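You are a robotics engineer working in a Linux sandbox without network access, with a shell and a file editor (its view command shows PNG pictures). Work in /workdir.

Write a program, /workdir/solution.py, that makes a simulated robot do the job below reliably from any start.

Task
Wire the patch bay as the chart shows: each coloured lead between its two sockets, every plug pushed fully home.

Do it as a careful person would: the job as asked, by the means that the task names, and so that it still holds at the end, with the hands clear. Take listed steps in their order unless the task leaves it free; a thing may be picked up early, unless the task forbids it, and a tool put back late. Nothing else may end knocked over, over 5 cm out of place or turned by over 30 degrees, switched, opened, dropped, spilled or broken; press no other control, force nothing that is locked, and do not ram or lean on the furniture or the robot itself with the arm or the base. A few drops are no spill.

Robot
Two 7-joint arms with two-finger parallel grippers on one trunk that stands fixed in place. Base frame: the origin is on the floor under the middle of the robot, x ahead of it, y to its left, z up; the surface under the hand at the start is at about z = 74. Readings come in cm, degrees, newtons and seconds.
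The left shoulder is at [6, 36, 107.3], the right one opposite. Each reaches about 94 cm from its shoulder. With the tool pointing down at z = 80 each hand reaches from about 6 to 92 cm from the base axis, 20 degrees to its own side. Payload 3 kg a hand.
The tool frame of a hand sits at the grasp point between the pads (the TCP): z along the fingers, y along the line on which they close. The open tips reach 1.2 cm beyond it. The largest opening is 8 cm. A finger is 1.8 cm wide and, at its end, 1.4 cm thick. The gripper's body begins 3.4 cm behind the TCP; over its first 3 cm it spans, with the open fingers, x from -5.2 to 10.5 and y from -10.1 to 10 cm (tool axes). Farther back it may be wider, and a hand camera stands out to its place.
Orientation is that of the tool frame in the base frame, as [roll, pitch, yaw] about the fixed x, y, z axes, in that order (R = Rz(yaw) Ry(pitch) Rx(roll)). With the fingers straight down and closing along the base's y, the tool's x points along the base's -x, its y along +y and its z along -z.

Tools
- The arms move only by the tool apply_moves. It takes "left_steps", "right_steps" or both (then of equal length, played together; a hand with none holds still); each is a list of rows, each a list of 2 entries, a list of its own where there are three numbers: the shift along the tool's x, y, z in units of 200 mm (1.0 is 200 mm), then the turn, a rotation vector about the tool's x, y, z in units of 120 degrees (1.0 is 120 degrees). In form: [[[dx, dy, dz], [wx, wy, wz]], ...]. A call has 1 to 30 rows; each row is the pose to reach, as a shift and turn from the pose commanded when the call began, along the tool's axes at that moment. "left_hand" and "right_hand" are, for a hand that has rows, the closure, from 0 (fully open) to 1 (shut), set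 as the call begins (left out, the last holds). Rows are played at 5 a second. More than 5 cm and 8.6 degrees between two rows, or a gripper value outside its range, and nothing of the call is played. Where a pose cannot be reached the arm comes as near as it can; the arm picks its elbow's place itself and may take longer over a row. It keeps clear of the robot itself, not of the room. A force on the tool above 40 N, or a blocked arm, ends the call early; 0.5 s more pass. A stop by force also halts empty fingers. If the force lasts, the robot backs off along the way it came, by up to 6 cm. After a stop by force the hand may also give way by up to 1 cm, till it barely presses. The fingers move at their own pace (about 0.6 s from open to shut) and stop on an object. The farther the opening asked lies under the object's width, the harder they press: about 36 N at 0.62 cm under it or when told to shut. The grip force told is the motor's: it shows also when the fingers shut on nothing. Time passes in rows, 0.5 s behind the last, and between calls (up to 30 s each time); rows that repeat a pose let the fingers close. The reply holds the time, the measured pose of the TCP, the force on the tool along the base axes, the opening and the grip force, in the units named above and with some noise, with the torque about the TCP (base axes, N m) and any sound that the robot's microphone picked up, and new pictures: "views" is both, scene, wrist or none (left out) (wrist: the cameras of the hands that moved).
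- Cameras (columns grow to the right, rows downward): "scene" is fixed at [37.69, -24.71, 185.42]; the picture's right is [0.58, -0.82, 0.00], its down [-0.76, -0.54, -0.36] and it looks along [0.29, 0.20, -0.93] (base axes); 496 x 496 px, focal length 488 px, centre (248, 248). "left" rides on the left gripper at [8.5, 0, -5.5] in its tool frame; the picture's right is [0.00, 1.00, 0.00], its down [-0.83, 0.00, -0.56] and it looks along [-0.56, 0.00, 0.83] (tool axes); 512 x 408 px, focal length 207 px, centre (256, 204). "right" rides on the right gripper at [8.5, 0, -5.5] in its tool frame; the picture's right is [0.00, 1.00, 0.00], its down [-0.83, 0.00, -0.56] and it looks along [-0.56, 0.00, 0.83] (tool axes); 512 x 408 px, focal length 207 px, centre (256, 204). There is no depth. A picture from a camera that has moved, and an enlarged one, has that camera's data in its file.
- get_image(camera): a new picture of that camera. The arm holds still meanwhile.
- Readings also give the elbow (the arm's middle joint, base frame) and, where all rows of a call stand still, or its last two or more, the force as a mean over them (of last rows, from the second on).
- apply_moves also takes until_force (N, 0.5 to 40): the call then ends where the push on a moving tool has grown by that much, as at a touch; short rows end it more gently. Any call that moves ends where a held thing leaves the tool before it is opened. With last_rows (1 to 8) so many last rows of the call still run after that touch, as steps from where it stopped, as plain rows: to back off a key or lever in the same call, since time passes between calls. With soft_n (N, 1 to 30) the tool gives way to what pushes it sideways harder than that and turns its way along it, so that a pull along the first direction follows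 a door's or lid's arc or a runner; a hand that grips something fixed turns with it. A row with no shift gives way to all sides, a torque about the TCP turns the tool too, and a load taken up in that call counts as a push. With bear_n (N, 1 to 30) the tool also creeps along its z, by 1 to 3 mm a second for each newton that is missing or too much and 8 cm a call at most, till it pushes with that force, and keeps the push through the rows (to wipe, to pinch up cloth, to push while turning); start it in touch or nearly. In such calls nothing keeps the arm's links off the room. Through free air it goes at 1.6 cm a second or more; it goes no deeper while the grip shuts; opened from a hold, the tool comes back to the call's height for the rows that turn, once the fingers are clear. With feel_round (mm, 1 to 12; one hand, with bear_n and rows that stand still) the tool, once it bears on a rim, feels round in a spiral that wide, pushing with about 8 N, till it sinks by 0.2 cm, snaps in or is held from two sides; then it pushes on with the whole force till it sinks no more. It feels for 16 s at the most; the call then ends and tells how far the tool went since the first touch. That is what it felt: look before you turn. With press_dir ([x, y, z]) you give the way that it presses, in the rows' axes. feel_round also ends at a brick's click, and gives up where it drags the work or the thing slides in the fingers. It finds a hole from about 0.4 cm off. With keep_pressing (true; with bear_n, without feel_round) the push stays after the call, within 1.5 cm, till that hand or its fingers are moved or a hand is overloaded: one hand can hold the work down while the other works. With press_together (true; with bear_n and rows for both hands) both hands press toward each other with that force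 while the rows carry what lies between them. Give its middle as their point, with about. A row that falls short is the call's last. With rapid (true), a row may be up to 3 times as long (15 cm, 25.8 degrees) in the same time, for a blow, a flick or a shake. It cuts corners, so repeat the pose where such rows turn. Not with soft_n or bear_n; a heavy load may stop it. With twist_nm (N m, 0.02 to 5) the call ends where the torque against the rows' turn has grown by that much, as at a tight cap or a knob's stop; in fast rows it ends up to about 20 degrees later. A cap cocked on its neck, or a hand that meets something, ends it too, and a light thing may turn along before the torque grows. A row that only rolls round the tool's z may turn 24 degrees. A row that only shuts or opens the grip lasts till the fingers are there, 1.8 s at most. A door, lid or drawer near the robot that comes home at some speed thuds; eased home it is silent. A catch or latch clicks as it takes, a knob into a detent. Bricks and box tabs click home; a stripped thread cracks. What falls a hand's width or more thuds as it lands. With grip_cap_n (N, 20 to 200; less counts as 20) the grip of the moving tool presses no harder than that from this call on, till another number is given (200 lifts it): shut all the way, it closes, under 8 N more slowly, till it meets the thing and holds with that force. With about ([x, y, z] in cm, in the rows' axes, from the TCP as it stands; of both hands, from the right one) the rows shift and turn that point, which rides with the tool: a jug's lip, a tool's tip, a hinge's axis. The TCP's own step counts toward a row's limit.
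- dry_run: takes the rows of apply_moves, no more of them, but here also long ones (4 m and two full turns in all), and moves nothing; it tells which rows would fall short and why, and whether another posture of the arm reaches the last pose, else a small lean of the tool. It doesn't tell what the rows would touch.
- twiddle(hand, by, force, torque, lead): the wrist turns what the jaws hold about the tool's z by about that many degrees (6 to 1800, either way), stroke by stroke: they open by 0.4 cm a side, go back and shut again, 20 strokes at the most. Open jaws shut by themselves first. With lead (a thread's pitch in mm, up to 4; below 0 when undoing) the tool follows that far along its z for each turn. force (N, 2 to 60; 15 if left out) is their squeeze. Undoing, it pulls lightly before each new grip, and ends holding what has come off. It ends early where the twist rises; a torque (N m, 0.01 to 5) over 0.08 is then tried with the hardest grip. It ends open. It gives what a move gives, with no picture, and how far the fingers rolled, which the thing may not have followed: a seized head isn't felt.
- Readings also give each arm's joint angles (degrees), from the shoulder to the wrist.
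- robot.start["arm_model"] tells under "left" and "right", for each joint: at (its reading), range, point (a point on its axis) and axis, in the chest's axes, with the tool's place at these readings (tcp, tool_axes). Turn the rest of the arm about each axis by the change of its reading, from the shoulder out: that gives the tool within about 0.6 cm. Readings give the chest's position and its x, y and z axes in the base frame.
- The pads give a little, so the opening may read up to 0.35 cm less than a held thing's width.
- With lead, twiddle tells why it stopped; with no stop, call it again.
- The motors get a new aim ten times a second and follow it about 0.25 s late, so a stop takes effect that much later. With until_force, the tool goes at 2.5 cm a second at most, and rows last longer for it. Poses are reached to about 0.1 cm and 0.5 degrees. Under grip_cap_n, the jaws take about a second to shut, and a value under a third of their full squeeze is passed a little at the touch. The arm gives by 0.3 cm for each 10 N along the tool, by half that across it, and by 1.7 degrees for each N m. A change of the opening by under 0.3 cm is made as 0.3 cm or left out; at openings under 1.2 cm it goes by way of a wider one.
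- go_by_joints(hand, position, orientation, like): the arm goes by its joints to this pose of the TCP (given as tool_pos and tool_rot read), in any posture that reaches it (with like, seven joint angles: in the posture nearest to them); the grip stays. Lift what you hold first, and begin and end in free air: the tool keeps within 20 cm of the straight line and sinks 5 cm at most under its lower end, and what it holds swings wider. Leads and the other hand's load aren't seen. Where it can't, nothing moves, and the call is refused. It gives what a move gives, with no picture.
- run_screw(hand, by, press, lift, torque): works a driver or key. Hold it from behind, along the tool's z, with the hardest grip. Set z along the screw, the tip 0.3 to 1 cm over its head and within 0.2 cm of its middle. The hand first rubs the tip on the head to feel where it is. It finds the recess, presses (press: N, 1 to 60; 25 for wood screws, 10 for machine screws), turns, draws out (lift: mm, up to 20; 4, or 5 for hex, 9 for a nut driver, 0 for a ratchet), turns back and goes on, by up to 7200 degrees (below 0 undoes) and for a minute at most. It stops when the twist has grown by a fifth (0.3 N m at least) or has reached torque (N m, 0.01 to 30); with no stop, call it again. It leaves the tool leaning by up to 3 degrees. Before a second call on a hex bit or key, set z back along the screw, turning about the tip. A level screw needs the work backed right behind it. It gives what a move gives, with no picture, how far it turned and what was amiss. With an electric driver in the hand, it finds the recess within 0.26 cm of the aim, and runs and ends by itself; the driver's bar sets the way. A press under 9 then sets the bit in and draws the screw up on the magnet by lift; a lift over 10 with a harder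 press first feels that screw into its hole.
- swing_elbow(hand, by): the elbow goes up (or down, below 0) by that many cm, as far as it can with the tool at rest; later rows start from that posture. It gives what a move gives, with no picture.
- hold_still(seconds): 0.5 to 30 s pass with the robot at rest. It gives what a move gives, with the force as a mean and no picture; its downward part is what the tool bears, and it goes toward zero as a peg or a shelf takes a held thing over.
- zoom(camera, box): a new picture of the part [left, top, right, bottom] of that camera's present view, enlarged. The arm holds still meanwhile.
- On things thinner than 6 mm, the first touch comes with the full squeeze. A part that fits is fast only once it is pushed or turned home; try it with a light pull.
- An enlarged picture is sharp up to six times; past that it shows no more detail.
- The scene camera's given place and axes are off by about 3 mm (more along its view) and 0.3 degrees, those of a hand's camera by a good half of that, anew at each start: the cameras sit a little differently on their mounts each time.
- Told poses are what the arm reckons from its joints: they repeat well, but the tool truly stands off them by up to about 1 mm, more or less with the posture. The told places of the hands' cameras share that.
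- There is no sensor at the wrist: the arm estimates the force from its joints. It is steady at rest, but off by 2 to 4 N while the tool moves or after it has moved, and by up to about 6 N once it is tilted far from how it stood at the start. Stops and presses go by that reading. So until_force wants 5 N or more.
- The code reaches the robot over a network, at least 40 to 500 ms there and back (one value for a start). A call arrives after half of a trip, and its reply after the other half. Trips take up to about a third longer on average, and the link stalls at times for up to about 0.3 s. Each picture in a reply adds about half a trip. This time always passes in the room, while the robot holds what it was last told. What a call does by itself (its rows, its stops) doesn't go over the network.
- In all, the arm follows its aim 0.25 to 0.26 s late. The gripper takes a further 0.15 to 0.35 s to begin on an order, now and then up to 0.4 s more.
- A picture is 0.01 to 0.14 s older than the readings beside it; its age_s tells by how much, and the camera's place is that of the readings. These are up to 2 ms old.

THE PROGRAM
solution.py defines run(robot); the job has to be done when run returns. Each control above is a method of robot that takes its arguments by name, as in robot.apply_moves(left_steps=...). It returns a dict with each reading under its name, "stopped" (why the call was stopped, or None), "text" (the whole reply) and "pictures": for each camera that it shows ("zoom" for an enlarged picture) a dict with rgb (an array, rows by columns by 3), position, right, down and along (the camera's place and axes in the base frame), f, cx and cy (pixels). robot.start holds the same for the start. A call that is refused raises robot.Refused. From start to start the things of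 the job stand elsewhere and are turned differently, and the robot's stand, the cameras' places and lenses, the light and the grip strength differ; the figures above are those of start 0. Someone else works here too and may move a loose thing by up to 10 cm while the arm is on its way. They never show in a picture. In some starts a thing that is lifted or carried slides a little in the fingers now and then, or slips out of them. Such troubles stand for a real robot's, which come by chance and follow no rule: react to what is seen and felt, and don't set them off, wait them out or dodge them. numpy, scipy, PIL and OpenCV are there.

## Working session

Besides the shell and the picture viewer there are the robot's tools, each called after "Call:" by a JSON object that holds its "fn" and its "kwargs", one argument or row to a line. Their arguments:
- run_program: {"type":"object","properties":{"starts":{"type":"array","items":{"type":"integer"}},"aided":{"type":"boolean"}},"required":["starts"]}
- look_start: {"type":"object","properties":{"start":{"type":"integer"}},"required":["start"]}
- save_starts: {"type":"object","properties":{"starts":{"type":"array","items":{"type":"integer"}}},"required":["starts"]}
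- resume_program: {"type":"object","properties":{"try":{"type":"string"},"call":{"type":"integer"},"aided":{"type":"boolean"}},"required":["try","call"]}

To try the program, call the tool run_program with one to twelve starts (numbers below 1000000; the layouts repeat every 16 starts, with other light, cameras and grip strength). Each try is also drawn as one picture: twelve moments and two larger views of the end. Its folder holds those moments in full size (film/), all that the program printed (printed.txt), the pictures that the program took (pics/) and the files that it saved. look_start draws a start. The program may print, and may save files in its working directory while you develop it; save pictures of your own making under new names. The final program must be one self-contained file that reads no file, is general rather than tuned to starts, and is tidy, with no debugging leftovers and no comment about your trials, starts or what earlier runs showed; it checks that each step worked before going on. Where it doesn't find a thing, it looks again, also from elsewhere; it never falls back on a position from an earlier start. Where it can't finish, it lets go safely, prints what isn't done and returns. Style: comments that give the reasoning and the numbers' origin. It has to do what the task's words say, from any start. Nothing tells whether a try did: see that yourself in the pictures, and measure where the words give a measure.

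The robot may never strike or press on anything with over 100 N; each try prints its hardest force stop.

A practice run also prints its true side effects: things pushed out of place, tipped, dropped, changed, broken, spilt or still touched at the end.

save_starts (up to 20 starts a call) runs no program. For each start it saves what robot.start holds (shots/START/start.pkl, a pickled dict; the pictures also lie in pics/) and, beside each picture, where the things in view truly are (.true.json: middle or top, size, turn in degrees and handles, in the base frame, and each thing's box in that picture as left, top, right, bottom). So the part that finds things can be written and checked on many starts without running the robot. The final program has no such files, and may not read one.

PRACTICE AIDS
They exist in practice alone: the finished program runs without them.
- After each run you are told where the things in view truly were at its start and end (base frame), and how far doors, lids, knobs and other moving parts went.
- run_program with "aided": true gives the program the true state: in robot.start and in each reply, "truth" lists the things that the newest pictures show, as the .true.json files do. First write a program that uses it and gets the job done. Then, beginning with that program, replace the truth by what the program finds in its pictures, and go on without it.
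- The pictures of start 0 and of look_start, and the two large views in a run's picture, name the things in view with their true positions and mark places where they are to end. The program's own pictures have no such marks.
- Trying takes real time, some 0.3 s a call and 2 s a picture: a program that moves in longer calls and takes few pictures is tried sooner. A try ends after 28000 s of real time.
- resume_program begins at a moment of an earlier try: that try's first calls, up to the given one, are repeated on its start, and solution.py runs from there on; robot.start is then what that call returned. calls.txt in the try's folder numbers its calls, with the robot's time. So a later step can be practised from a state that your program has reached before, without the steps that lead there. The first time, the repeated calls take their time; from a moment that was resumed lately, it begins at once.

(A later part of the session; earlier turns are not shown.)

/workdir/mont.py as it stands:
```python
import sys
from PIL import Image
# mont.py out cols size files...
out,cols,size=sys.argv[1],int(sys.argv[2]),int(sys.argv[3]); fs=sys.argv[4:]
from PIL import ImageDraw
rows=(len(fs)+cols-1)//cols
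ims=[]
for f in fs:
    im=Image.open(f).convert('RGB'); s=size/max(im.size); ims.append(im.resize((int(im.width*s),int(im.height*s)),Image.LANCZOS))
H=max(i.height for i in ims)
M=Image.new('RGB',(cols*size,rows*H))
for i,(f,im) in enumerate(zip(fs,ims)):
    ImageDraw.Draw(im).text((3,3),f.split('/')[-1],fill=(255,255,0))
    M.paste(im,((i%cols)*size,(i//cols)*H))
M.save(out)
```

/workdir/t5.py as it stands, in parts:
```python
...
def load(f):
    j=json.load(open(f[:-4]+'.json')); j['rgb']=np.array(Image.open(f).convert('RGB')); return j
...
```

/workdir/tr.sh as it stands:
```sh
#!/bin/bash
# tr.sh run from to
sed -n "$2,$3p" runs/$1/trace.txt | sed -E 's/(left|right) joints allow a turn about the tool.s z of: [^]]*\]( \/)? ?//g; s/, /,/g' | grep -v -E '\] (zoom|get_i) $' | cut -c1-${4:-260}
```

View /workdir/v/a.png

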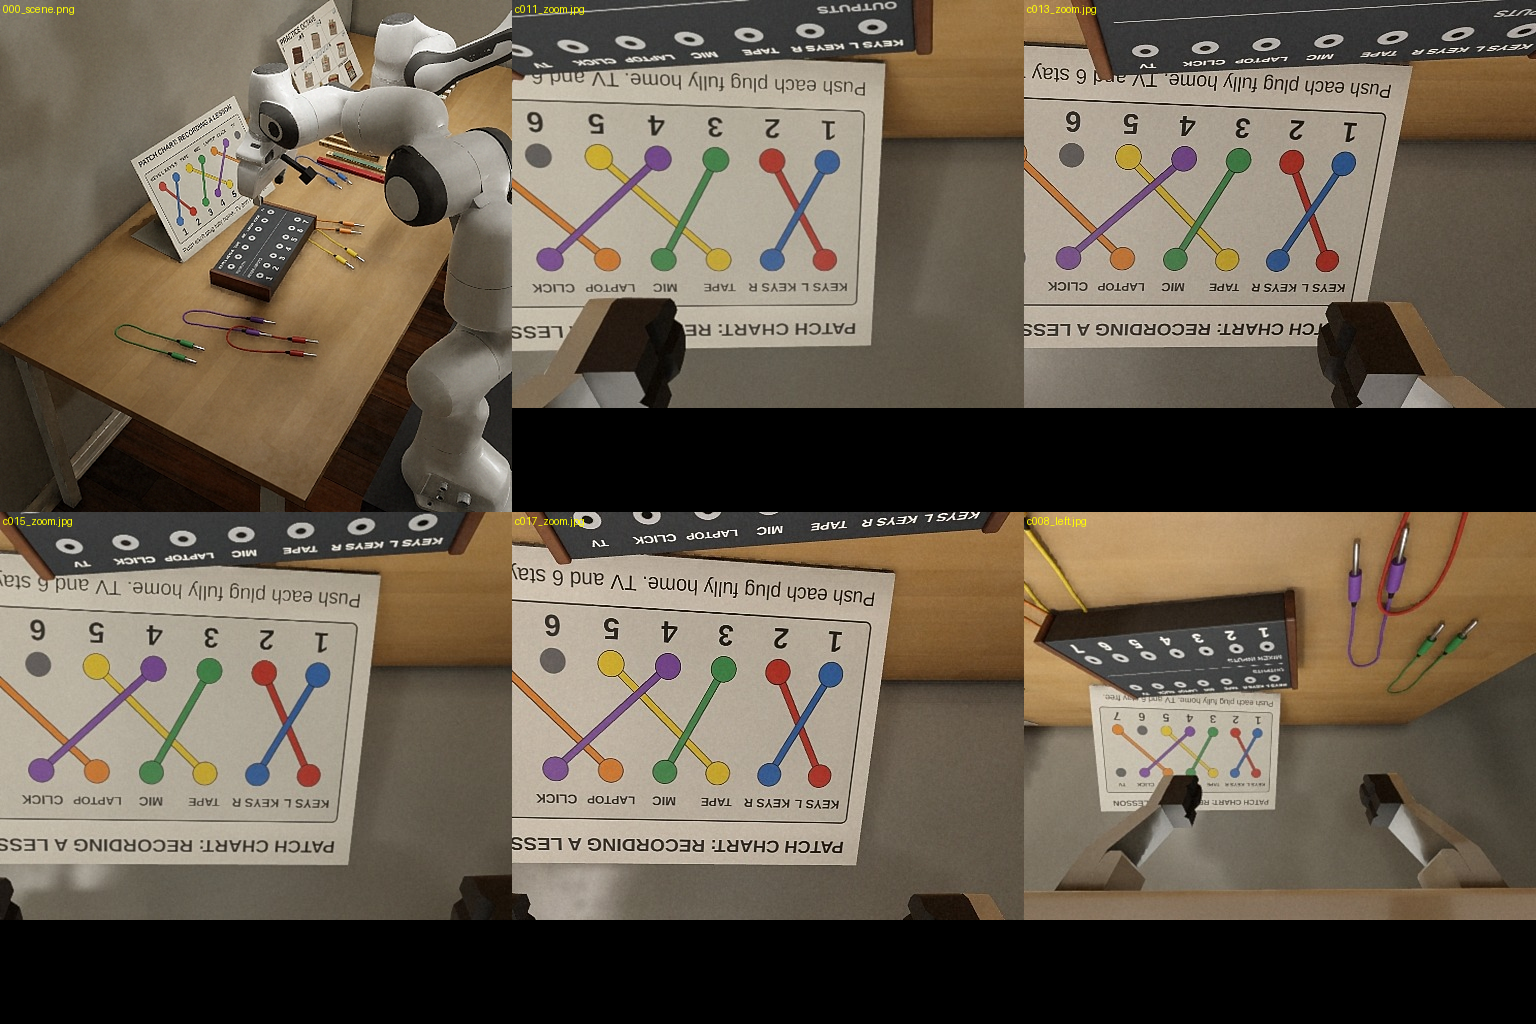

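```bash
cd /workdir && python - <<'EOF'
import json, glob, numpy as np
for k in [*range(16), 100]:
    T = {}
    for f in glob.glob(f'shots/{k}/pics/*.true.json'):
        for t in json.load(open(f))['things']: T[t['name']] = t
    if k == 0: print(list(T))
    b = [t for n, t in T.items() if 'bay' in n]; c = [t for n, t in T.items() if 'chart' in n or 'card' in n]
    print(k, [(t['name'], t['centre'], t.get('turn')) for t in b + c])
EOF
grep CHECK runs/043_start103/log.txt runs/043_start104/log.txt | cut -c1-700; grep -n -i "40 N\|force above\|blocked" runs/043_start10[38]/trace.txt | cut -c1-330
```

```text
['red patch lead', 'red plug', 'blue patch lead', 'blue plug', 'yellow patch lead', 'yellow plug', 'green patch lead', 'green plug', 'orange patch lead', 'orange plug', 'purple patch lead']
0 []
1 []
2 []
3 []
4 []
5 []
6 []
7 []
8 []
9 []
10 []
11 []
12 []
13 []
14 []
15 []
100 []
runs/043_start103/log.txt:[417 860s] CHECK {(-1, 4): [-0.02, -0.06, -0.02], (1, 6): [], (-1, 5): [0.0, 0.06, 0.04, 0.06, 0.06], (1, 3): [0.04, -0.02, 0.02, 0.02, 0.02, 0.02, 0.04, 0.02], (-1, 7): [0.02, 0.02, 0.0, 0.02, 0.02, 0.0, 0.0, 0.0, 0.0, 0.0], (1, 5): [0.0, 0.06, 0.02, 0.02, -0.02], (-1, 1): [0.02, 0.02, -0.02, 0.02, 0.0, 0.0], (1, 2): [0.02, 0.02, 0.0, 0.02, 0.02], (-1, 3): [], (1, 4): [0.0, 0.0, 0.0, 0.02, -0.04], (-1, 2): [0.02, 0.02, 0.02, -0.04, -0.02, 0.06], (1, 1): [0.0, 0.0, 0.04, 0.04, -0.02, 0.02, 0.02]}
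runs/043_start103/log.txt:[460 953s] CHECK {(-1, 4): [], (1, 6): [], (-1, 5): [0.04, 0.02, 0.04, 0.04, 0.04, 0.04], (1, 3): [0.02, 0.02, 0.04, 0.02, 0.02, 0.04, 0.02], (-1, 7): [0.0, 0.0, 0.02, 0.0, 0.02, 0.0, 0.02, 0.0, 0.0], (1, 5): [-0.02, 0.02, 0.02], (-1, 1): [0.04, 0.04, 0.04, 0.04, -0.02], (1, 2): [0.02, 0.0, 0.0, 0.02, 0.02, 0.02, 0.02, 0.0], (-1, 3): [0.22], (1, 4): [0.02, 0.0, 0.04, 0.0, 0.04, 0.02, 0.0], (-1, 2): [0.0, 0.02, -0.02, 0.02, 0.04], (1, 1): [-0.02, 0.0, -0.02, 0.02, 0.04, -0.02, 0.0, 0.0]}
runs/043_start103/log.txt:[491 1019s] CHECK {(-1, 4): [0.12, 0.34, 2.02, 0.12, 0.26, 0.26], (1, 6): [-0.06], (-1, 5): [0.08, 0.06, 0.06, 0.06, 0.04], (1, 3): [0.02, 0.02, 0.02, 0.04, 0.02, 0.02, 0.02, 0.02], (-1, 7): [0.02, 0.02, 0.02, 0.02, 0.02, 0.0, 0.0, 0.0, 0.0], (1, 5): [-0.02, 0.0, 0.02], (-1, 1): [0.06, 0.06, 0.04, 0.06], (1, 2): [0.0, 0.0, -0.02, 0.0, 0.02, 0.0, 0.02, -0.02], (-1, 3): [0.06], (1, 4): [0.02, -0.02, 0.0, 0.02, 0.0], (-1, 2): [-0.02, 0.0, 0.02, 0.02], (1, 1): [-0.02, 0.0, 0.0, 0.02, 0.04, -0.02, 0.0, 0.0]}
runs/043_start103/log.txt:[521 1090s] CHECK {(-1, 4): [0.02, 0.06, 0.04, 0.06, 0.02, 0.06, 0.02, 0.04, 0.06, 0.06], (1, 6): [-0.08], (-1, 5): [0.06, 0.06, 0.06, 0.06, 0.04, 0.04], (1, 3): [0.02, 0.02, 0.02, 0.04, 0.04, 0.02], (-1, 7): [0.02, 0.02, 0.02, 0.0, 0.02, 0.0, 0.0, 0.0, 0.02], (1, 5): [-0.02, 0.0, 0.04, 0.02, 0.0], (-1, 1): [0.06, 0.04, 0.06, 0.04, -0.06], (1, 2): [0.02, 0.02, -0.02, 0.0, 0.0, 0.02, 0.0, 0.02], (-1, 3): [0.06, 0.06, 0.04], (1, 4): [0.0, 0.0], (-1, 2): [0.0, -0.04, 0.36, -0.02, -0.04], (1, 1): [-0.02, 0.0, -0.02, 0.02, 0.04, -0.02, 0.0, 0.0]}
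runs/043_start104/log.txt:[471 1001s] CHECK {(-1, 5): [0.02, 0.0, 0.0, 0.02, 0.02, 0.0], (1, 3): [0.04], (-1, 4): [0.0, 0.0, 0.0, 0.0, 0.0], (1, 6): [0.02, 0.04], (-1, 2): [0.0, 0.0, -0.02, 0.02, -0.02, 0.0], (1, 1): [-0.04], (-1, 7): [0.0, -0.02, 0.0, 0.02, -0.02], (1, 5): [-0.02, 0.0, 0.02, 0.0], (-1, 3): [0.0, 0.04, 0.02, 0.02, 0.0, 0.02], (1, 4): [0.04, 0.0, 0.04], (-1, 1): [0.02, 0.04, 0.02], (1, 2): [-0.02, 0.08, 0.24]}
runs/043_start104/log.txt:[492 1047s] CHECK {(-1, 5): [0.02, 0.0, 0.0, 0.02], (1, 3): [0.04, 0.02], (-1, 4): [0.0, 0.0, 0.02], (1, 6): [0.04, 0.1, 0.02], (-1, 2): [0.0, 0.0, -0.02, 0.02], (1, 1): [0.02], (-1, 7): [0.0, 0.0, 0.0], (1, 5): [0.0, 0.0, 0.02], (-1, 3): [0.0, 0.04, 0.02, 0.02], (1, 4): [0.02, 0.0, 0.04], (-1, 1): [0.02, 0.02], (1, 2): [0.0, -0.4]}
runs/043_start103/trace.txt:437:[437 906.3s] apply | l [57.0, 10.0, 82.0, -0.7, 0.4, 0.4] w1.44 F[-3, 2, 1] J[4, 30, 22, 122, -19, 32, 39] left joints allow a turn about the tool's z of: [270.0, -130.0] / stops so far: 1, the hardest at 40 N / stopped in row 1 (left hand): the force on the tool passed its limit at 40 N (the read
runs/043_start103/trace.txt:438:[438 911.1s] apply | l [57.0, 10.0, 80.6, -0.3, -2.1, -0.2] w1.63 F[-3, 3, 29] J[8, 31, 18, 122, -21, 28, 42] left joints allow a turn about the tool's z of: [280.0, -130.0] / stops so far: 1, the hardest at 40 N
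runs/043_start103/trace.txt:439:[439 913.4s] apply | l [57.2, 10.4, 81.0, 0.4, -2.6, -0.5] w2.37 F[-2, 1, 0] J[8, 30, 17, 123, -21, 28, 43] left joints allow a turn about the tool's z of: [280.0, -130.0] / stops so far: 1, the hardest at 40 N
runs/043_start103/trace.txt:440:[440 914.4s] apply | l [57.1, 10.4, 81.0, 0.3, -2.7, -0.2] w2.37 F[-1, 0, 3] J[8, 30, 17, 123, -21, 28, 42] left joints allow a turn about the tool's z of: [280.0, -130.0] / stops so far: 1, the hardest at 40 N / stopped in row 2 (left hand): the force on the tool changed by as much as was asked; 
runs/043_start103/trace.txt:441:[441 917.8s] apply | l [62.1, 10.3, 85.0, 0.2, 0.1, -0.4] w2.52 F[-2, -1, -1] J[6, 31, 20, 112, -16, 40, 36] left joints allow a turn about the tool's z of: [270.0, -130.0] / stops so far: 1, the hardest at 40 N
runs/043_start103/trace.txt:442:[442 922.2s] apply | l [62.2, 10.4, 94.0, 0.6, 0.1, 0.0] w2.52 F[0, 0, -2] J[4, 22, 22, 111, -11, 49, 32] left joints allow a turn about the tool's z of: [270.0, -90.0] / stops so far: 1, the hardest at 40 N
runs/043_start103/trace.txt:443:[443 923.4s] apply | l [62.2, 10.4, 101.0, 0.6, -0.2, 0.1] w2.52 F[0, -2, -1] J[3, 16, 23, 108, -8, 57, 30] left joints allow a turn about the tool's z of: [270.0, -90.0] / stops so far: 1, the hardest at 40 N
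runs/043_start103/trace.txt:445:[445 926.1s] go_by | l [46.0, 36.0, 101.0, -45.2, 0.0, -0.0] w2.52 F[1, -3, -2] J[-11, -22, 11, 151, 5, 51, -49] stops so far: 1, the hardest at 40 N
runs/043_start103/trace.txt:446:[446 928.6s] apply | l [43.0, 30.0, 95.1, -53.2, -34.8, 0.0] w7.99 F[2, 0, -1] J[22, -24, -15, 168, 61, 21, -102] | r [39.5, -2.0, 95.0, 19.8, -34.9, -0.0] w7.99 F[-1, 0, 2] J[-28, -20, 82, 159, 8, -5, 30] left joints allow a turn about the tool's z of: [180.0, -230.0] / right joints allow a turn 
runs/043_start103/trace.txt:449:[449 935.5s] apply | l [39.6, 14.1, 95.0, -20.9, -35.3, 0.1] w7.99 F[2, 0, -1] J[-14, -14, 61, 149, 144, -8, -116] | r [42.5, -18.0, 94.9, 52.4, -35.0, 0.2] w7.99 F[0, 0, -1] J[24, -2, -22, 155, -97, -26, 52] left joints allow a turn about the tool's z of: [150.0, -260.0] / right joints allow a tu
runs/043_start103/trace.txt:452:[452 942.0s] apply | l [41.3, 21.9, 94.9, -39.3, -34.7, 0.3] w7.99 F[3, -2, -2] J[30, -20, 3, 165, 94, 5, -99] | r [40.9, -10.0, 95.1, 38.3, -35.1, -0.3] w7.99 F[-1, 3, 2] J[16, -9, 10, 166, -34, -15, 25] left joints allow a turn about the tool's z of: [110.0, -220.0] / right joints allow a turn a
runs/043_start103/trace.txt:455:[455 947.0s] apply | l [44.3, 36.0, 95.0, -61.5, -35.0, -0.3] w7.99 F[1, 0, 0] J[9, -20, -17, 162, 52, 34, -113] | r [38.0, 6.0, 94.9, -0.6, -35.0, 0.0] w7.99 F[-2, 1, 0] J[-36, -40, 98, 143, 21, 18, 51] left joints allow a turn about the tool's z of: [180.0, -240.0] / right joints allow a turn ab
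runs/043_start103/trace.txt:458:[458 952.9s] apply | l [37.9, 6.2, 95.0, -0.4, -35.2, 0.1] w7.99 F[0, -1, -1] J[-55, -21, 114, 133, 150, -24, -91] | r [43.5, -23.9, 95.0, 60.2, -34.9, 0.2] w7.99 F[1, 2, 2] J[74, -47, -83, 165, -59, 16, -16] left joints allow a turn about the tool's z of: [150.0, -220.0] / right joints allow a tu
runs/043_start103/trace.txt:461:[461 960.0s] go_by | l [45.9, 36.0, 101.0, -45.0, 0.2, -0.1] w7.99 F[1, -1, 0] J[-12, -22, 12, 151, 5, 51, -49] stops so far: 1, the hardest at 40 N
runs/043_start103/trace.txt:462:[462 963.4s] go_by | r [46.0, -36.0, 101.0, 45.0, -0.2, -0.1] w7.99 F[-2, 1, -1] J[-12, -22, 12, 151, 6, 51, -50] stops so far: 1, the hardest at 40 N
runs/043_start103/trace.txt:463:[463 966.0s] apply | l [56.9, 5.6, 94.0, -0.7, 0.0, -0.1] w2.52 F[0, -1, 0] J[3, 19, 29, 117, -12, 47, 38] left joints allow a turn about the tool's z of: [270.0, -80.0] / stops so far: 1, the hardest at 40 N
runs/043_start103/trace.txt:465:[465 968.1s] apply | l [56.9, 5.8, 85.8, -0.7, 0.0, -0.0] w2.52 F[1, -1, -1] J[6, 28, 24, 118, -18, 38, 42] left joints allow a turn about the tool's z of: [280.0, -120.0] / stops so far: 1, the hardest at 40 N
runs/043_start103/trace.txt:466:[466 970.5s] apply | l [57.1, 5.9, 82.1, -0.3, -0.3, 0.6] w2.48 F[0, 2, 6] J[8, 32, 22, 117, -20, 34, 44] left joints allow a turn about the tool's z of: [280.0, -120.0] / stops so far: 1, the hardest at 40 N
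runs/043_start103/trace.txt:467:[467 971.9s] apply | l [57.0, 5.5, 82.5, -0.4, -0.3, 2.0] w1.18 F[-4, -2, 7] J[7, 32, 23, 118, -19, 33, 43] left joints allow a turn about the tool's z of: [280.0, -120.0] / stops so far: 2, the hardest at 40 N / stopped in row 1 (left hand): the force on the tool passed its limit at 40 N (the rea
runs/043_start103/trace.txt:468:[468 976.7s] apply | l [57.0, 5.7, 82.3, -0.5, -0.7, 2.5] w1.22 F[0, -2, 30] J[8, 32, 22, 118, -18, 32, 42] left joints allow a turn about the tool's z of: [280.0, -130.0] / stops so far: 2, the hardest at 40 N
runs/043_start103/trace.txt:469:[469 980.4s] apply | l [57.1, 5.7, 82.4, -0.5, -1.0, 3.4] w2.37 F[0, 2, 1] J[8, 31, 22, 119, -17, 31, 41] left joints allow a turn about the tool's z of: [280.0, -130.0] / stops so far: 3, the hardest at 40 N / stopped in row 1 (left hand): the force on the tool passed its limit at 40 N (the readi
runs/043_start103/trace.txt:470:[470 981.6s] apply | l [57.0, 5.7, 82.6, -0.4, -0.5, 2.4] w2.11 F[1, 2, -1] J[8, 31, 22, 118, -17, 32, 41] left joints allow a turn about the tool's z of: [280.0, -130.0] / stops so far: 3, the hardest at 40 N / stopped in row 2 (left hand): the force on the tool changed by as much as was asked; t
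runs/043_start103/trace.txt:471:[471 982.6s] apply | l [57.1, 5.7, 82.6, -0.3, -0.3, 2.3] w2.11 F[0, 4, -1] J[8, 31, 22, 118, -17, 32, 41] left joints allow a turn about the tool's z of: [280.0, -120.0] / stops so far: 3, the hardest at 40 N / stopped in row 2 (left hand): the force on the tool changed by as much as was asked; t
runs/043_start103/trace.txt:472:[472 983.6s] apply | l [57.0, 5.6, 83.8, -0.5, -0.5, 0.9] w2.07 F[-1, 2, -5] J[9, 30, 22, 118, -18, 35, 42] left joints allow a turn about the tool's z of: [280.0, -120.0] / stops so far: 3, the hardest at 40 N
runs/043_start103/trace.txt:473:[473 988.5s] apply | l [57.1, 5.5, 94.2, -0.6, -0.3, 1.3] w2.07 F[0, 0, -2] J[6, 18, 26, 117, -10, 46, 36] left joints allow a turn about the tool's z of: [270.0, -90.0] / stops so far: 3, the hardest at 40 N
runs/043_start103/trace.txt:474:[474 989.6s] apply | l [57.1, 5.6, 101.0, -0.6, -0.1, 1.2] w2.07 F[1, -1, 0] J[5, 12, 27, 114, -6, 55, 34] left joints allow a turn about the tool's z of: [270.0, -80.0] / stops so far: 3, the hardest at 40 N
runs/043_start103/trace.txt:476:[476 992.5s] go_by | l [45.9, 36.0, 100.9, -44.7, -0.1, -0.2] w2.07 F[0, 0, -1] J[-12, -22, 12, 151, 5, 50, -49] stops so far: 3, the hardest at 40 N
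runs/043_start103/trace.txt:477:[477 995.1s] apply | l [42.9, 30.3, 95.2, -54.0, -34.6, 0.0] w7.99 F[1, 0, -2] J[21, -24, -15, 168, 60, 22, -102] | r [39.2, -1.6, 95.1, 19.8, -35.0, 0.1] w7.99 F[-1, 0, 1] J[-28, -21, 82, 159, 10, -4, 29] left joints allow a turn about the tool's z of: [180.0, -230.0] / right joints allow a turn 
runs/043_start103/trace.txt:480:[480 1002.1s] apply | l [39.4, 14.4, 95.0, -20.9, -35.3, 0.5] w7.99 F[2, -1, 0] J[-10, -14, 57, 150, 143, -7, -116] | r [42.1, -17.7, 94.9, 52.0, -35.1, 0.3] w7.99 F[-2, 0, 1] J[26, -3, -23, 156, -95, -25, 51] left joints allow a turn about the tool's z of: [150.0, -260.0] / right joints allow a t
runs/043_start103/trace.txt:483:[483 1006.2s] apply | l [41.3, 22.2, 94.9, -40.4, -34.9, -0.1] w7.99 F[0, -1, -2] J[25, -20, 7, 166, 94, 7, -100] | r [40.7, -9.8, 95.0, 38.0, -34.9, -0.1] w7.99 F[-1, 0, 2] J[14, -9, 14, 167, -32, -14, 24] left joints allow a turn about the tool's z of: [110.0, -300.0] / right joints allow a turn
runs/043_start103/trace.txt:486:[486 1010.8s] apply | l [44.2, 36.3, 94.9, -61.4, -34.9, -0.1] w7.99 F[1, -2, 0] J[6, -19, -14, 162, 53, 36, -114] | r [37.7, 6.4, 95.0, -1.3, -34.9, -0.2] w7.99 F[0, -1, 2] J[-35, -40, 98, 142, 20, 19, 52] left joints allow a turn about the tool's z of: [180.0, -240.0] / right joints allow a turn
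runs/043_start103/trace.txt:489:[489 1018.6s] apply | l [37.8, 6.6, 95.0, -0.7, -35.0, 0.3] w7.99 F[0, 0, 0] J[-53, -22, 110, 133, 154, -23, -95] | r [43.2, -23.6, 95.0, 59.4, -34.8, -0.2] w7.99 F[0, 0, 0] J[73, -45, -82, 166, -57, 14, -16] left joints allow a turn about the tool's z of: [150.0, -220.0] / right joints allow a tu
runs/043_start103/trace.txt:492:[492 1027.1s] go_by | l [46.0, 36.0, 101.0, -44.8, 0.1, -0.1] w7.99 F[0, -2, -1] J[-12, -22, 12, 151, 5, 51, -49] stops so far: 3, the hardest at 40 N
runs/043_start103/trace.txt:493:[493 1030.6s] go_by | r [46.0, -36.0, 101.0, 44.9, 0.0, 0.0] w7.99 F[-1, -1, -1] J[-11, -22, 11, 150, 5, 51, -49] stops so far: 3, the hardest at 40 N
runs/043_start103/trace.txt:494:[494 1033.2s] apply | l [56.7, 5.8, 94.0, -1.3, 0.1, 0.1] w2.55 F[1, -1, 1] J[3, 18, 29, 117, -12, 47, 38] left joints allow a turn about the tool's z of: [270.0, -90.0] / stops so far: 3, the hardest at 40 N
runs/043_start103/trace.txt:496:[496 1037.4s] apply | l [56.8, 6.1, 86.1, -0.8, 0.0, 0.1] w2.55 F[1, 0, 0] J[6, 27, 25, 118, -18, 38, 42] left joints allow a turn about the tool's z of: [280.0, -120.0] / stops so far: 3, the hardest at 40 N
runs/043_start103/trace.txt:497:[497 1039.8s] apply | l [56.9, 6.0, 82.4, -0.8, -0.2, 0.4] w2.52 F[-1, -1, 6] J[6, 32, 24, 118, -22, 34, 44] left joints allow a turn about the tool's z of: [280.0, -120.0] / stops so far: 3, the hardest at 40 N
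runs/043_start103/trace.txt:498:[498 1045.3s] apply | l [56.9, 5.9, 82.4, -0.9, -0.2, 0.5] w1.81 F[2, -3, 4] J[6, 32, 24, 118, -22, 34, 44] left joints allow a turn about the tool's z of: [280.0, -120.0] / stops so far: 3, the hardest at 40 N
runs/043_start103/trace.txt:499:[499 1050.1s] apply | l [56.6, 6.0, 81.3, -1.0, -1.3, 2.9] w1.55 F[1, 0, 29] J[7, 32, 23, 120, -20, 29, 43] left joints allow a turn about the tool's z of: [280.0, -130.0] / stops so far: 3, the hardest at 40 N
runs/043_start103/trace.txt:500:[500 1052.1s] apply | l [56.6, 6.2, 81.5, -0.9, -1.0, 3.0] w2.44 F[2, 3, 3] J[6, 32, 23, 120, -20, 30, 42] left joints allow a turn about the tool's z of: [280.0, -130.0] / stops so far: 3, the hardest at 40 N
runs/043_start103/trace.txt:501:[501 1053.2s] apply | l [56.5, 6.3, 81.4, -0.7, -0.8, 2.6] w2.44 F[0, 1, 3] J[7, 32, 22, 120, -20, 30, 42] left joints allow a turn about the tool's z of: [280.0, -130.0] / stops so far: 3, the hardest at 40 N / stopped in row 2 (left hand): the force on the tool changed by as much as was asked; t
runs/043_start103/trace.txt:502:[502 1056.6s] apply | l [61.5, 6.1, 84.9, -1.0, -0.1, -0.2] w2.52 F[-1, -2, -1] J[7, 34, 22, 109, -19, 41, 40] left joints allow a turn about the tool's z of: [270.0, -120.0] / stops so far: 3, the hardest at 40 N
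runs/043_start103/trace.txt:503:[503 1060.9s] apply | l [61.6, 6.2, 94.0, -1.0, 0.0, 0.3] w2.52 F[-1, 0, -2] J[5, 25, 25, 108, -13, 50, 36] left joints allow a turn about the tool's z of: [270.0, -90.0] / stops so far: 3, the hardest at 40 N
runs/043_start103/trace.txt:504:[504 1062.1s] apply | l [61.6, 6.1, 101.1, -0.9, -0.2, -0.2] w2.52 F[1, 0, 0] J[4, 19, 26, 104, -10, 59, 34] left joints allow a turn about the tool's z of: [270.0, -90.0] / stops so far: 3, the hardest at 40 N
< truncated lines 69-207 >
..., 80, -9, 51, 40] left joints allow a turn about the tool's z of: [270.0, -100.0] / the left tool went since the first touch: [-0.03, 0.05, -1.87] / heard: snap / stops so far: 1, the hardest at 40 N / stopped in 
runs/043_start108/trace.txt:380:[380 839.6s] apply | l [69.8, 1.8, 81.4, 7.5, 1.5, 0.6] w1.31 F[0, 0, 29] J[20, 51, 10, 81, -8, 50, 40] left joints allow a turn about the tool's z of: [270.0, -100.0] / stops so far: 1, the hardest at 40 N
runs/043_start108/trace.txt:381:[381 841.7s] apply | l [69.8, 1.8, 81.6, 7.4, 1.4, 0.8] w2.51 F[1, 0, 3] J[20, 50, 10, 81, -8, 50, 39] left joints allow a turn about the tool's z of: [270.0, -100.0] / stops so far: 1, the hardest at 40 N
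runs/043_start108/trace.txt:382:[382 842.9s] apply | l [69.8, 2.0, 81.6, 7.7, 1.7, 0.7] w2.51 F[1, 1, 2] J[20, 50, 10, 81, -8, 50, 40] left joints allow a turn about the tool's z of: [270.0, -100.0] / stops so far: 1, the hardest at 40 N / stopped in row 2 (left hand): the force on the tool changed by as much as was asked; the c
runs/043_start108/trace.txt:383:[383 846.3s] apply | l [74.7, 2.4, 84.8, 7.7, 0.0, 0.0] w2.53 F[0, 0, 0] J[20, 56, 9, 66, -8, 59, 38] left joints allow a turn about the tool's z of: [260.0, -90.0] / stops so far: 1, the hardest at 40 N
runs/043_start108/trace.txt:384:[384 850.9s] apply | l [74.8, 2.4, 94.0, 7.2, 0.0, 0.0] w2.53 F[0, 0, -1] J[20, 49, 9, 64, -8, 67, 36] left joints allow a turn about the tool's z of: [260.0, -90.0] / stops so far: 1, the hardest at 40 N
runs/043_start108/trace.txt:385:[385 852.1s] apply | l [74.8, 2.4, 101.0, 7.2, 0.0, 0.0] w2.53 F[1, 0, 0] J[21, 46, 9, 58, -7, 76, 36] left joints allow a turn about the tool's z of: [260.0, -90.0] / stops so far: 1, the hardest at 40 N
runs/043_start108/trace.txt:387:[387 856.2s] go_by | l [46.0, 36.0, 101.0, -44.9, -0.2, 0.1] w2.53 F[2, 0, -1] J[-11, -22, 11, 151, 6, 51, -49] stops so far: 1, the hardest at 40 N
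runs/043_start108/trace.txt:388:[388 860.9s] go_by | r [46.0, -36.0, 101.0, 44.8, 0.0, -0.2] w4.99 F[0, 1, 0] J[-12, -22, 12, 150, 6, 51, -49] stops so far: 1, the hardest at 40 N
runs/043_start108/trace.txt:389:[389 863.0s] apply | r [55.4, -51.7, 96.0, 0.2, -0.1, 0.3] w2.09 F[0, 1, 0] J[-24, 4, 6, 132, -1, 44, -17] right joints allow a turn about the tool's z of: [130.0, -190.0] / stops so far: 1, the hardest at 40 N
runs/043_start108/trace.txt:391:[391 865.9s] apply | r [53.9, -37.7, 85.8, 8.8, 0.0, -0.1] w2.09 F[0, 2, 0] J[-14, 11, 12, 142, -5, 28, -8] right joints allow a turn about the tool's z of: [130.0, -240.0] / stops so far: 1, the hardest at 40 N
runs/043_start108/trace.txt:393:[393 867.9s] apply | r [52.7, -38.0, 80.5, 8.8, 0.0, -0.1] w2.09 F[0, 1, 0] J[-13, 18, 9, 143, -8, 19, -5] right joints allow a turn about the tool's z of: [170.0, -240.0] / stops so far: 1, the hardest at 40 N
runs/043_start108/trace.txt:394:[394 871.6s] apply | r [52.7, -38.0, 75.4, 8.8, 0.0, -0.1] w2.09 F[0, 1, 0] J[-10, 27, 6, 140, -11, 13, -3] right joints allow a turn about the tool's z of: [180.0, -240.0] / stops so far: 1, the hardest at 40 N
runs/043_start108/trace.txt:395:[395 872.9s] apply | r [52.7, -38.0, 75.4, 9.3, 0.0, -0.1] w0.51 F[0, 1, 0] J[-10, 27, 6, 140, -12, 13, -3] right joints allow a turn about the tool's z of: [180.0, -240.0] / stops so far: 1, the hardest at 40 N
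runs/043_start108/trace.txt:396:[396 876.6s] apply | r [52.7, -37.8, 120.0, 9.3, 0.0, -0.1] w0.51 F[0, 1, 0] J[-16, -18, 12, 118, 4, 79, -15] right joints allow a turn about the tool's z of: [140.0, -200.0] / stops so far: 1, the hardest at 40 N
runs/043_start108/trace.txt:397:[397 881.1s] apply | l [44.1, 39.1, 96.6, -74.9, -30.0, 0.0] w5.01 F[2, 0, 2] J[3, -19, -18, 157, 35, 46, -114] | r [32.2, -4.0, 119.9, -0.2, -0.2, 0.1] w0.51 F[0, 0, -1] J[-10, -42, 44, 125, 27, 88, 25] left joints allow a turn about the tool's z of: [160.0, -240.0] / right joints allow a turn ab
runs/043_start108/trace.txt:398:[398 884.6s] apply | l [43.2, 26.8, 94.4, -90.2, -44.8, 0.1] w5.01 F[1, -1, 2] J[15, -12, -17, 156, 56, 53, -134] | r [40.9, 12.7, 97.0, -0.1, 0.1, 0.3] w0.51 F[0, 1, 0] J[-65, -35, 111, 112, 38, 60, 30] left joints allow a turn about the tool's z of: [70.0, -250.0] / right joints allow a turn abo
runs/043_start108/trace.txt:400:[400 888.6s] apply | l [40.9, 16.9, 107.8, -90.1, -44.8, 0.1] w2.12 F[2, -1, 2] J[18, -31, -4, 155, 52, 56, -106] | r [41.0, 10.7, 96.9, 89.7, -45.3, 0.0] w0.51 F[0, 1, -1] J[-88, -10, 139, 132, 89, 31, -114] left joints allow a turn about the tool's z of: [180.0, -230.0] / right joints allow a tu
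runs/043_start108/trace.txt:401:[401 891.3s] apply | l [41.0, 14.2, 99.1, -89.7, -45.3, 0.1] w2.12 F[1, -2, 4] J[24, -19, -3, 157, 66, 45, -120] left joints allow a turn about the tool's z of: [90.0, -240.0] / stops so far: 1, the hardest at 40 N
runs/043_start108/trace.txt:402:[402 892.4s] apply | l [41.0, 14.2, 99.1, -89.7, -45.2, 0.1] w1.29 F[1, -2, 4] J[24, -19, -3, 157, 66, 45, -119] left joints allow a turn about the tool's z of: [90.0, -240.0] / stops so far: 1, the hardest at 40 N
runs/043_start108/trace.txt:403:[403 894.1s] apply | r [41.0, 10.8, 96.9, 90.1, -45.0, -0.0] w5.01 F[1, 1, -2] J[-88, -10, 139, 131, 88, 32, -113] right joints allow a turn about the tool's z of: [230.0, -90.0] / stops so far: 1, the hardest at 40 N
runs/043_start108/trace.txt:404:[404 898.0s] apply | l [41.0, 15.7, 100.0, -0.2, -0.2, -0.2] w1.29 F[1, 1, -1] J[-18, -28, 48, 150, 26, 53, 10] | r [41.0, 1.7, 95.7, 89.8, -45.2, 0.1] w5.01 F[0, 2, -2] J[-87, 1, 131, 143, 86, 30, -121] left joints allow a turn about the tool's z of: [240.0, -130.0] / right joints allow a turn ab
runs/043_start108/trace.txt:406:[406 901.6s] apply | l [60.6, 12.9, 91.5, 8.6, 3.9, 0.2] w1.29 F[1, 0, -1] J[-21, 29, 47, 114, -24, 51, 47] | r [46.1, -36.1, 101.0, 45.3, 0.0, -0.2] w5.01 F[0, 0, 0] J[-135, 29, 135, 149, -25, 55, -26] left joints allow a turn about the tool's z of: [280.0, -80.0] / right joints allow a turn abou
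runs/043_start108/trace.txt:408:[408 903.9s] apply | l [60.4, 12.8, 85.2, 8.2, 4.0, -0.3] w1.29 F[1, 0, 0] J[-18, 36, 42, 114, -30, 46, 50] left joints allow a turn about the tool's z of: [280.0, -120.0] / stops so far: 1, the hardest at 40 N
runs/043_start108/trace.txt:409:[409 908.9s] apply | l [60.4, 12.8, 81.5, 7.0, 4.1, 1.0] w1.31 F[1, 1, 0] J[-16, 40, 39, 114, -33, 42, 50] left joints allow a turn about the tool's z of: [280.0, -120.0] / the left tool went since the first touch: [-0.05, 0.04, -1.85] / heard: snap / stops so far: 1, the hardest at 40 N / stopped
runs/043_start108/trace.txt:410:[410 913.8s] apply | l [60.4, 12.8, 81.4, 6.8, 3.9, 0.9] w1.31 F[-2, 1, 32] J[-13, 38, 36, 114, -30, 41, 48] left joints allow a turn about the tool's z of: [280.0, -120.0] / stops so far: 1, the hardest at 40 N
runs/043_start108/trace.txt:411:[411 915.7s] apply | l [60.4, 12.9, 81.5, 6.5, 4.0, 1.5] w2.48 F[0, -1, 1] J[-14, 38, 37, 114, -30, 40, 48] left joints allow a turn about the tool's z of: [270.0, -120.0] / stops so far: 1, the hardest at 40 N
runs/043_start108/trace.txt:412:[412 917.0s] apply | l [60.1, 12.9, 81.3, 6.8, 3.4, 1.0] w2.51 F[1, 0, 3] J[-13, 38, 36, 115, -30, 40, 49] left joints allow a turn about the tool's z of: [280.0, -120.0] / stops so far: 1, the hardest at 40 N / stopped in row 2 (left hand): the force on the tool changed by as much as was asked; t
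runs/043_start108/trace.txt:413:[413 920.5s] apply | l [65.2, 13.4, 84.8, 6.8, -0.2, -0.9] w2.51 F[0, 1, -1] J[-11, 38, 34, 107, -31, 45, 47] left joints allow a turn about the tool's z of: [270.0, -120.0] / stops so far: 1, the hardest at 40 N
runs/043_start108/trace.txt:414:[414 925.0s] apply | l [65.3, 13.5, 94.0, 6.4, -0.1, -0.1] w2.51 F[2, 0, -1] J[-16, 29, 41, 106, -24, 53, 42] left joints allow a turn about the tool's z of: [270.0, -90.0] / stops so far: 1, the hardest at 40 N
runs/043_start108/trace.txt:415:[415 926.5s] apply | l [65.3, 13.4, 101.0, 6.4, -0.1, -0.1] w2.51 F[0, -1, 0] J[-17, 24, 43, 103, -18, 60, 39] left joints allow a turn about the tool's z of: [270.0, -80.0] / stops so far: 1, the hardest at 40 N
runs/043_start108/trace.txt:417:[417 929.9s] go_by | l [46.0, 36.0, 101.0, -45.0, 0.0, -0.1] w2.51 F[2, 0, 0] J[-12, -22, 12, 151, 5, 51, -49] stops so far: 1, the hardest at 40 N
runs/043_start108/trace.txt:418:[418 934.3s] go_by | r [46.0, -36.0, 101.0, 44.9, 0.1, -0.2] w5.01 F[0, 1, -2] J[-12, -21, 12, 150, 6, 51, -49] stops so far: 1, the hardest at 40 N
runs/043_start108/trace.txt:419:[419 937.0s] apply | r [40.9, 2.8, 96.0, 0.2, -0.4, 0.1] w2.12 F[-1, 1, -1] J[0, 6, 48, 131, -7, 45, 53] right joints allow a turn about the tool's z of: [60.0, -290.0] / stops so far: 1, the hardest at 40 N
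runs/043_start108/trace.txt:421:[421 940.5s] apply | l [46.1, 49.0, 101.0, -45.1, -0.1, 0.0] w2.51 F[1, 0, 0] J[-19, -17, 1, 147, 0, 50, -63] | r [42.3, 19.0, 85.7, -54.7, 0.0, 0.2] w2.12 F[0, 0, -2] J[43, 36, 15, 102, -12, 44, 119] left joints allow a turn about the tool's z of: [150.0, -190.0] / right joints allow a turn about
runs/043_start108/trace.txt:423:[423 942.5s] apply | r [41.6, 19.9, 80.6, -54.1, 0.4, -0.1] w2.12 F[0, 0, 0] J[49, 41, 9, 100, -8, 39, 117] right joints allow a turn about the tool's z of: [30.0, -350.0] / stops so far: 1, the hardest at 40 N
runs/043_start108/trace.txt:424:[424 946.4s] apply | r [41.7, 20.0, 75.3, -54.6, -0.1, 0.1] w2.12 F[1, 0, -1] J[64, 48, -7, 98, 8, 36, 107] right joints allow a turn about the tool's z of: [30.0, -350.0] / stops so far: 1, the hardest at 40 N
runs/043_start108/trace.txt:425:[425 947.8s] apply | r [41.7, 20.0, 75.3, -54.6, -0.1, 0.1] w0.53 F[1, 0, -1] J[64, 48, -7, 98, 8, 36, 107] right joints allow a turn about the tool's z of: [30.0, -350.0] / stops so far: 1, the hardest at 40 N
runs/043_start108/trace.txt:426:[426 950.8s] apply | l [51.4, 25.3, 94.5, -89.7, -45.1, 0.2] w4.99 F[1, -1, 2] J[8, 1, -8, 141, 59, 56, -132] | r [49.1, 11.4, 97.0, 0.0, -0.1, 0.2] w0.51 F[0, 0, -2] J[49, 22, -2, 104, 0, 54, 48] left joints allow a turn about the tool's z of: [70.0, -250.0] / right joints allow a turn about the 
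runs/043_start108/trace.txt:428:[428 954.9s] apply | l [49.1, 15.6, 107.7, -90.4, -46.0, -0.3] w2.09 F[1, -2, 2] J[13, -15, -1, 141, 56, 58, -111] | r [49.1, 9.4, 97.1, 90.1, -45.9, 0.1] w0.51 F[1, 1, -3] J[-21, 32, 69, 128, 35, 11, -87] left joints allow a turn about the tool's z of: [100.0, -230.0] / right joints allow a turn 
runs/043_start108/trace.txt:429:[429 957.6s] apply | l [49.1, 12.7, 99.4, -89.4, -45.9, 0.5] w2.09 F[2, -2, 4] J[16, -5, 2, 142, 66, 49, -120] left joints allow a turn about the tool's z of: [80.0, -240.0] / stops so far: 1, the hardest at 40 N
runs/043_start108/trace.txt:430:[430 959.3s] apply | l [49.1, 12.7, 99.4, -89.5, -45.8, 0.5] w1.31 F[1, -2, 4] J[16, -6, 2, 142, 65, 49, -120] left joints allow a turn about the tool's z of: [80.0, -240.0] / stops so far: 1, the hardest at 40 N
runs/043_start108/trace.txt:431:[431 960.8s] apply | r [49.1, 9.4, 97.0, 90.1, -46.0, 0.2] w5.04 F[1, 1, -2] J[-21, 32, 69, 128, 35, 10, -87] right joints allow a turn about the tool's z of: [220.0, -190.0] / stops so far: 1, the hardest at 40 N
runs/043_start108/trace.txt:432:[432 964.7s] apply | l [49.1, 14.3, 100.1, -0.2, -0.1, -0.3] w1.31 F[2, 1, 0] J[-7, -7, 33, 136, 5, 50, 23] | r [49.2, 0.3, 96.0, 90.0, -45.1, -0.4] w5.04 F[0, 1, -2] J[-42, 31, 79, 138, 36, 14, -94] left joints allow a turn about the tool's z of: [230.0, -130.0] / right joints allow a turn about 
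runs/043_start108/trace.txt:434:[434 967.9s] apply | l [69.0, 10.0, 91.6, 8.4, 2.6, 0.2] w1.31 F[1, 0, -1] J[-1, 37, 28, 93, -18, 57, 41] | r [45.9, -35.9, 101.0, 45.0, -0.2, 0.1] w5.04 F[0, 2, 0] J[-136, 29, 136, 150, -25, 54, -26] left joints allow a turn about the tool's z of: [270.0, -90.0] / right joints allow a turn about 
runs/043_start108/trace.txt:436:[436 970.2s] apply | l [68.8, 9.8, 85.2, 7.9, 3.1, 0.2] w1.31 F[1, 1, 2] J[1, 43, 25, 93, -20, 52, 41] left joints allow a turn about the tool's z of: [270.0, -110.0] / stops so far: 1, the hardest at 40 N
runs/043_start108/trace.txt:437:[437 976.4s] apply | l [68.8, 10.0, 81.5, 7.7, 3.1, 1.2] w1.31 F[0, 0, 4] J[1, 46, 24, 93, -20, 47, 41] left joints allow a turn about the tool's z of: [270.0, -110.0] / the left tool went since the first touch: [-0.06, 0.11, -1.89] / heard: snap / stops so far: 1, the hardest at 40 N / stopped in
runs/043_start108/trace.txt:438:[438 977.7s] apply | l [68.9, 10.1, 81.5, 7.6, 3.1, 1.3] w2.46 F[-2, 2, 6] J[1, 46, 24, 93, -20, 47, 41] left joints allow a turn about the tool's z of: [270.0, -110.0] / stops so far: 1, the hardest at 40 N
runs/043_start108/trace.txt:439:[439 980.0s] apply | l [69.0, 10.0, 84.7, 7.7, 0.2, 0.0] w2.48 F[2, 2, -3] J[2, 42, 24, 95, -21, 48, 42] left joints allow a turn about the tool's z of: [270.0, -110.0] / stops so far: 1, the hardest at 40 N
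runs/043_start108/trace.txt:440:[440 982.9s] apply | l [73.7, 10.7, 85.0, 7.6, -0.2, -0.3] w2.51 F[1, 0, -1] J[4, 48, 22, 82, -21, 53, 39] left joints allow a turn about the tool's z of: [260.0, -110.0] / stops so far: 1, the hardest at 40 N
runs/043_start108/trace.txt:441:[441 987.4s] apply | l [73.9, 10.8, 94.0, 7.6, -0.2, 0.2] w2.51 F[1, 0, -2] J[3, 41, 24, 81, -18, 61, 37] left joints allow a turn about the tool's z of: [260.0, -90.0] / stops so far: 1, the hardest at 40 N
runs/043_start108/trace.txt:442:[442 989.0s] apply | l [73.8, 10.8, 100.9, 7.6, 0.4, 0.0] w2.51 F[1, 1, 0] J[3, 38, 24, 76, -15, 70, 36] left joints allow a turn about the tool's z of: [260.0, -90.0] / stops so far: 1, the hardest at 40 N
runs/043_start108/trace.txt:444:[444 992.4s] go_by | l [45.9, 36.0, 101.0, -45.0, -0.1, 0.0] w2.51 F[1, 0, 0] J[-11, -22, 11, 151, 6, 50, -49] stops so far: 1, the hardest at 40 N
runs/043_start108/trace.txt:445:[445 997.1s] go_by | r [45.9, -36.0, 101.0, 45.2, 0.0, 0.0] w5.04 F[-1, 2, 0] J[-12, -22, 12, 151, 6, 51, -50] stops so far: 1, the hardest at 40 N
runs/043_start108/trace.txt:446:[446 999.9s] apply | l [44.5, 22.5, 94.7, -44.8, -35.2, -0.1] w7.96 F[2, 0, 1] J[36, -15, -10, 161, 87, 8, -103] | r [46.0, -9.6, 94.5, 28.2, -35.0, -0.2] w8.00 F[0, 1, -1] J[38, -1, 5, 158, 35, -14, -22] left joints allow a turn about the tool's z of: [100.0, -220.0] / right joints allow a turn a
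runs/043_start108/trace.txt:449:[449 1006.1s] apply | l [43.3, 5.8, 94.9, -12.0, -34.8, 0.2] w7.96 F[1, 2, 0] J[-39, -41, 95, 149, 82, 14, -24] | r [51.2, -25.3, 95.0, 61.4, -35.0, 0.2] w8.00 F[1, 1, -2] J[-38, 17, 33, 127, -134, -33, 73] left joints allow a turn about the tool's z of: [300.0, -140.0] / right joints allow a turn
runs/043_start108/trace.txt:452:[452 1012.3s] go_by | l [46.0, 36.0, 101.0, -44.8, 0.1, -0.1] w7.96 F[1, 0, 0] J[-12, -22, 12, 151, 5, 51, -49] stops so far: 1, the hardest at 40 N
runs/043_start108/trace.txt:453:[453 1016.5s] go_by | r [45.9, -36.0, 101.0, 45.1, -0.2, 0.1] w8.00 F[0, 1, -1] J[-11, -22, 11, 151, 5, 50, -49] stops so far: 1, the hardest at 40 N
```

```bash
cd /workdir && grep -h "passed its limit" runs/043_start10[38]/trace.txt | sed 's/J\[[^]]*\]//; s/[a-z]* joints allow[^/]*\///g' | cut -c1-260; ./tr.sh 043_start108 105 108 110; ls runs/043_start103/ | grep -E "c(4[01][0-9]|46[0-9]|49[0-9]).*jpg" | tr '\n' ' '; python mont.py v/a.png 3 512 runs/043_start103/c40[4-9]_zoom.jpg runs/043_start103/c41[0-1]_zoom.jpg runs/043_start103/c464_left.jpg 2>&1 | tail -1
```

```text
[437 906.3s] apply | l [57.0, 10.0, 82.0, -0.7, 0.4, 0.4] w1.44 F[-3, 2, 1]   stops so far: 1, the hardest at 40 N / stopped in row 1 (left hand): the force on the tool passed its limit at 40 N (the readings are 
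[467 971.9s] apply | l [57.0, 5.5, 82.5, -0.4, -0.3, 2.0] w1.18 F[-4, -2, 7]   stops so far: 2, the hardest at 40 N / stopped in row 1 (left hand): the force on the tool passed its limit at 40 N (the readings are 
[469 980.4s] apply | l [57.1, 5.7, 82.4, -0.5, -1.0, 3.4] w2.37 F[0, 2, 1]   stops so far: 3, the hardest at 40 N / stopped in row 1 (left hand): the force on the tool passed its limit at 40 N (the readings are 
[213 448.3s] apply | r [71.5, -6.2, 81.2, 20.1, 13.3, -0.4] w1.31 F[-2, 1, -2]   heard: snap / stops so far: 1, the hardest at 40 N / stopped in row 8 (right hand): the force on the tool passed its limit at 40 N (t
[106 216.1s] apply | l [48.7,0.6,80.6,-105.2,0.2,-4.1] w2.07 F[1,0,2] J[19,28,19,127,-26,24,-46] 
[107 219.9s] apply | l [48.7,0.4,76.0,-104.9,-0.1,-4.6] w2.05 F[0,0,2] J[23,35,14,125,-30,19,-42] stopped in r
[108 222.7s] apply | l [48.8,0.4,98.0,-104.8,0.0,-4.5] w2.07 F[0,0,0] J[11,7,30,126,-8,44,-59] 
c400_zoom.jpg c404_zoom.jpg c405_zoom.jpg c407_zoom.jpg c408_zoom.jpg c410_zoom.jpg c411_zoom.jpg c413_zoom.jpg c414_zoom.jpg c416_zoom.jpg c417_zoom.jpg c460_zoom.jpg c464_left.jpg c490_zoom.jpg c491_zoom.jpg c495_left.jpg 
```

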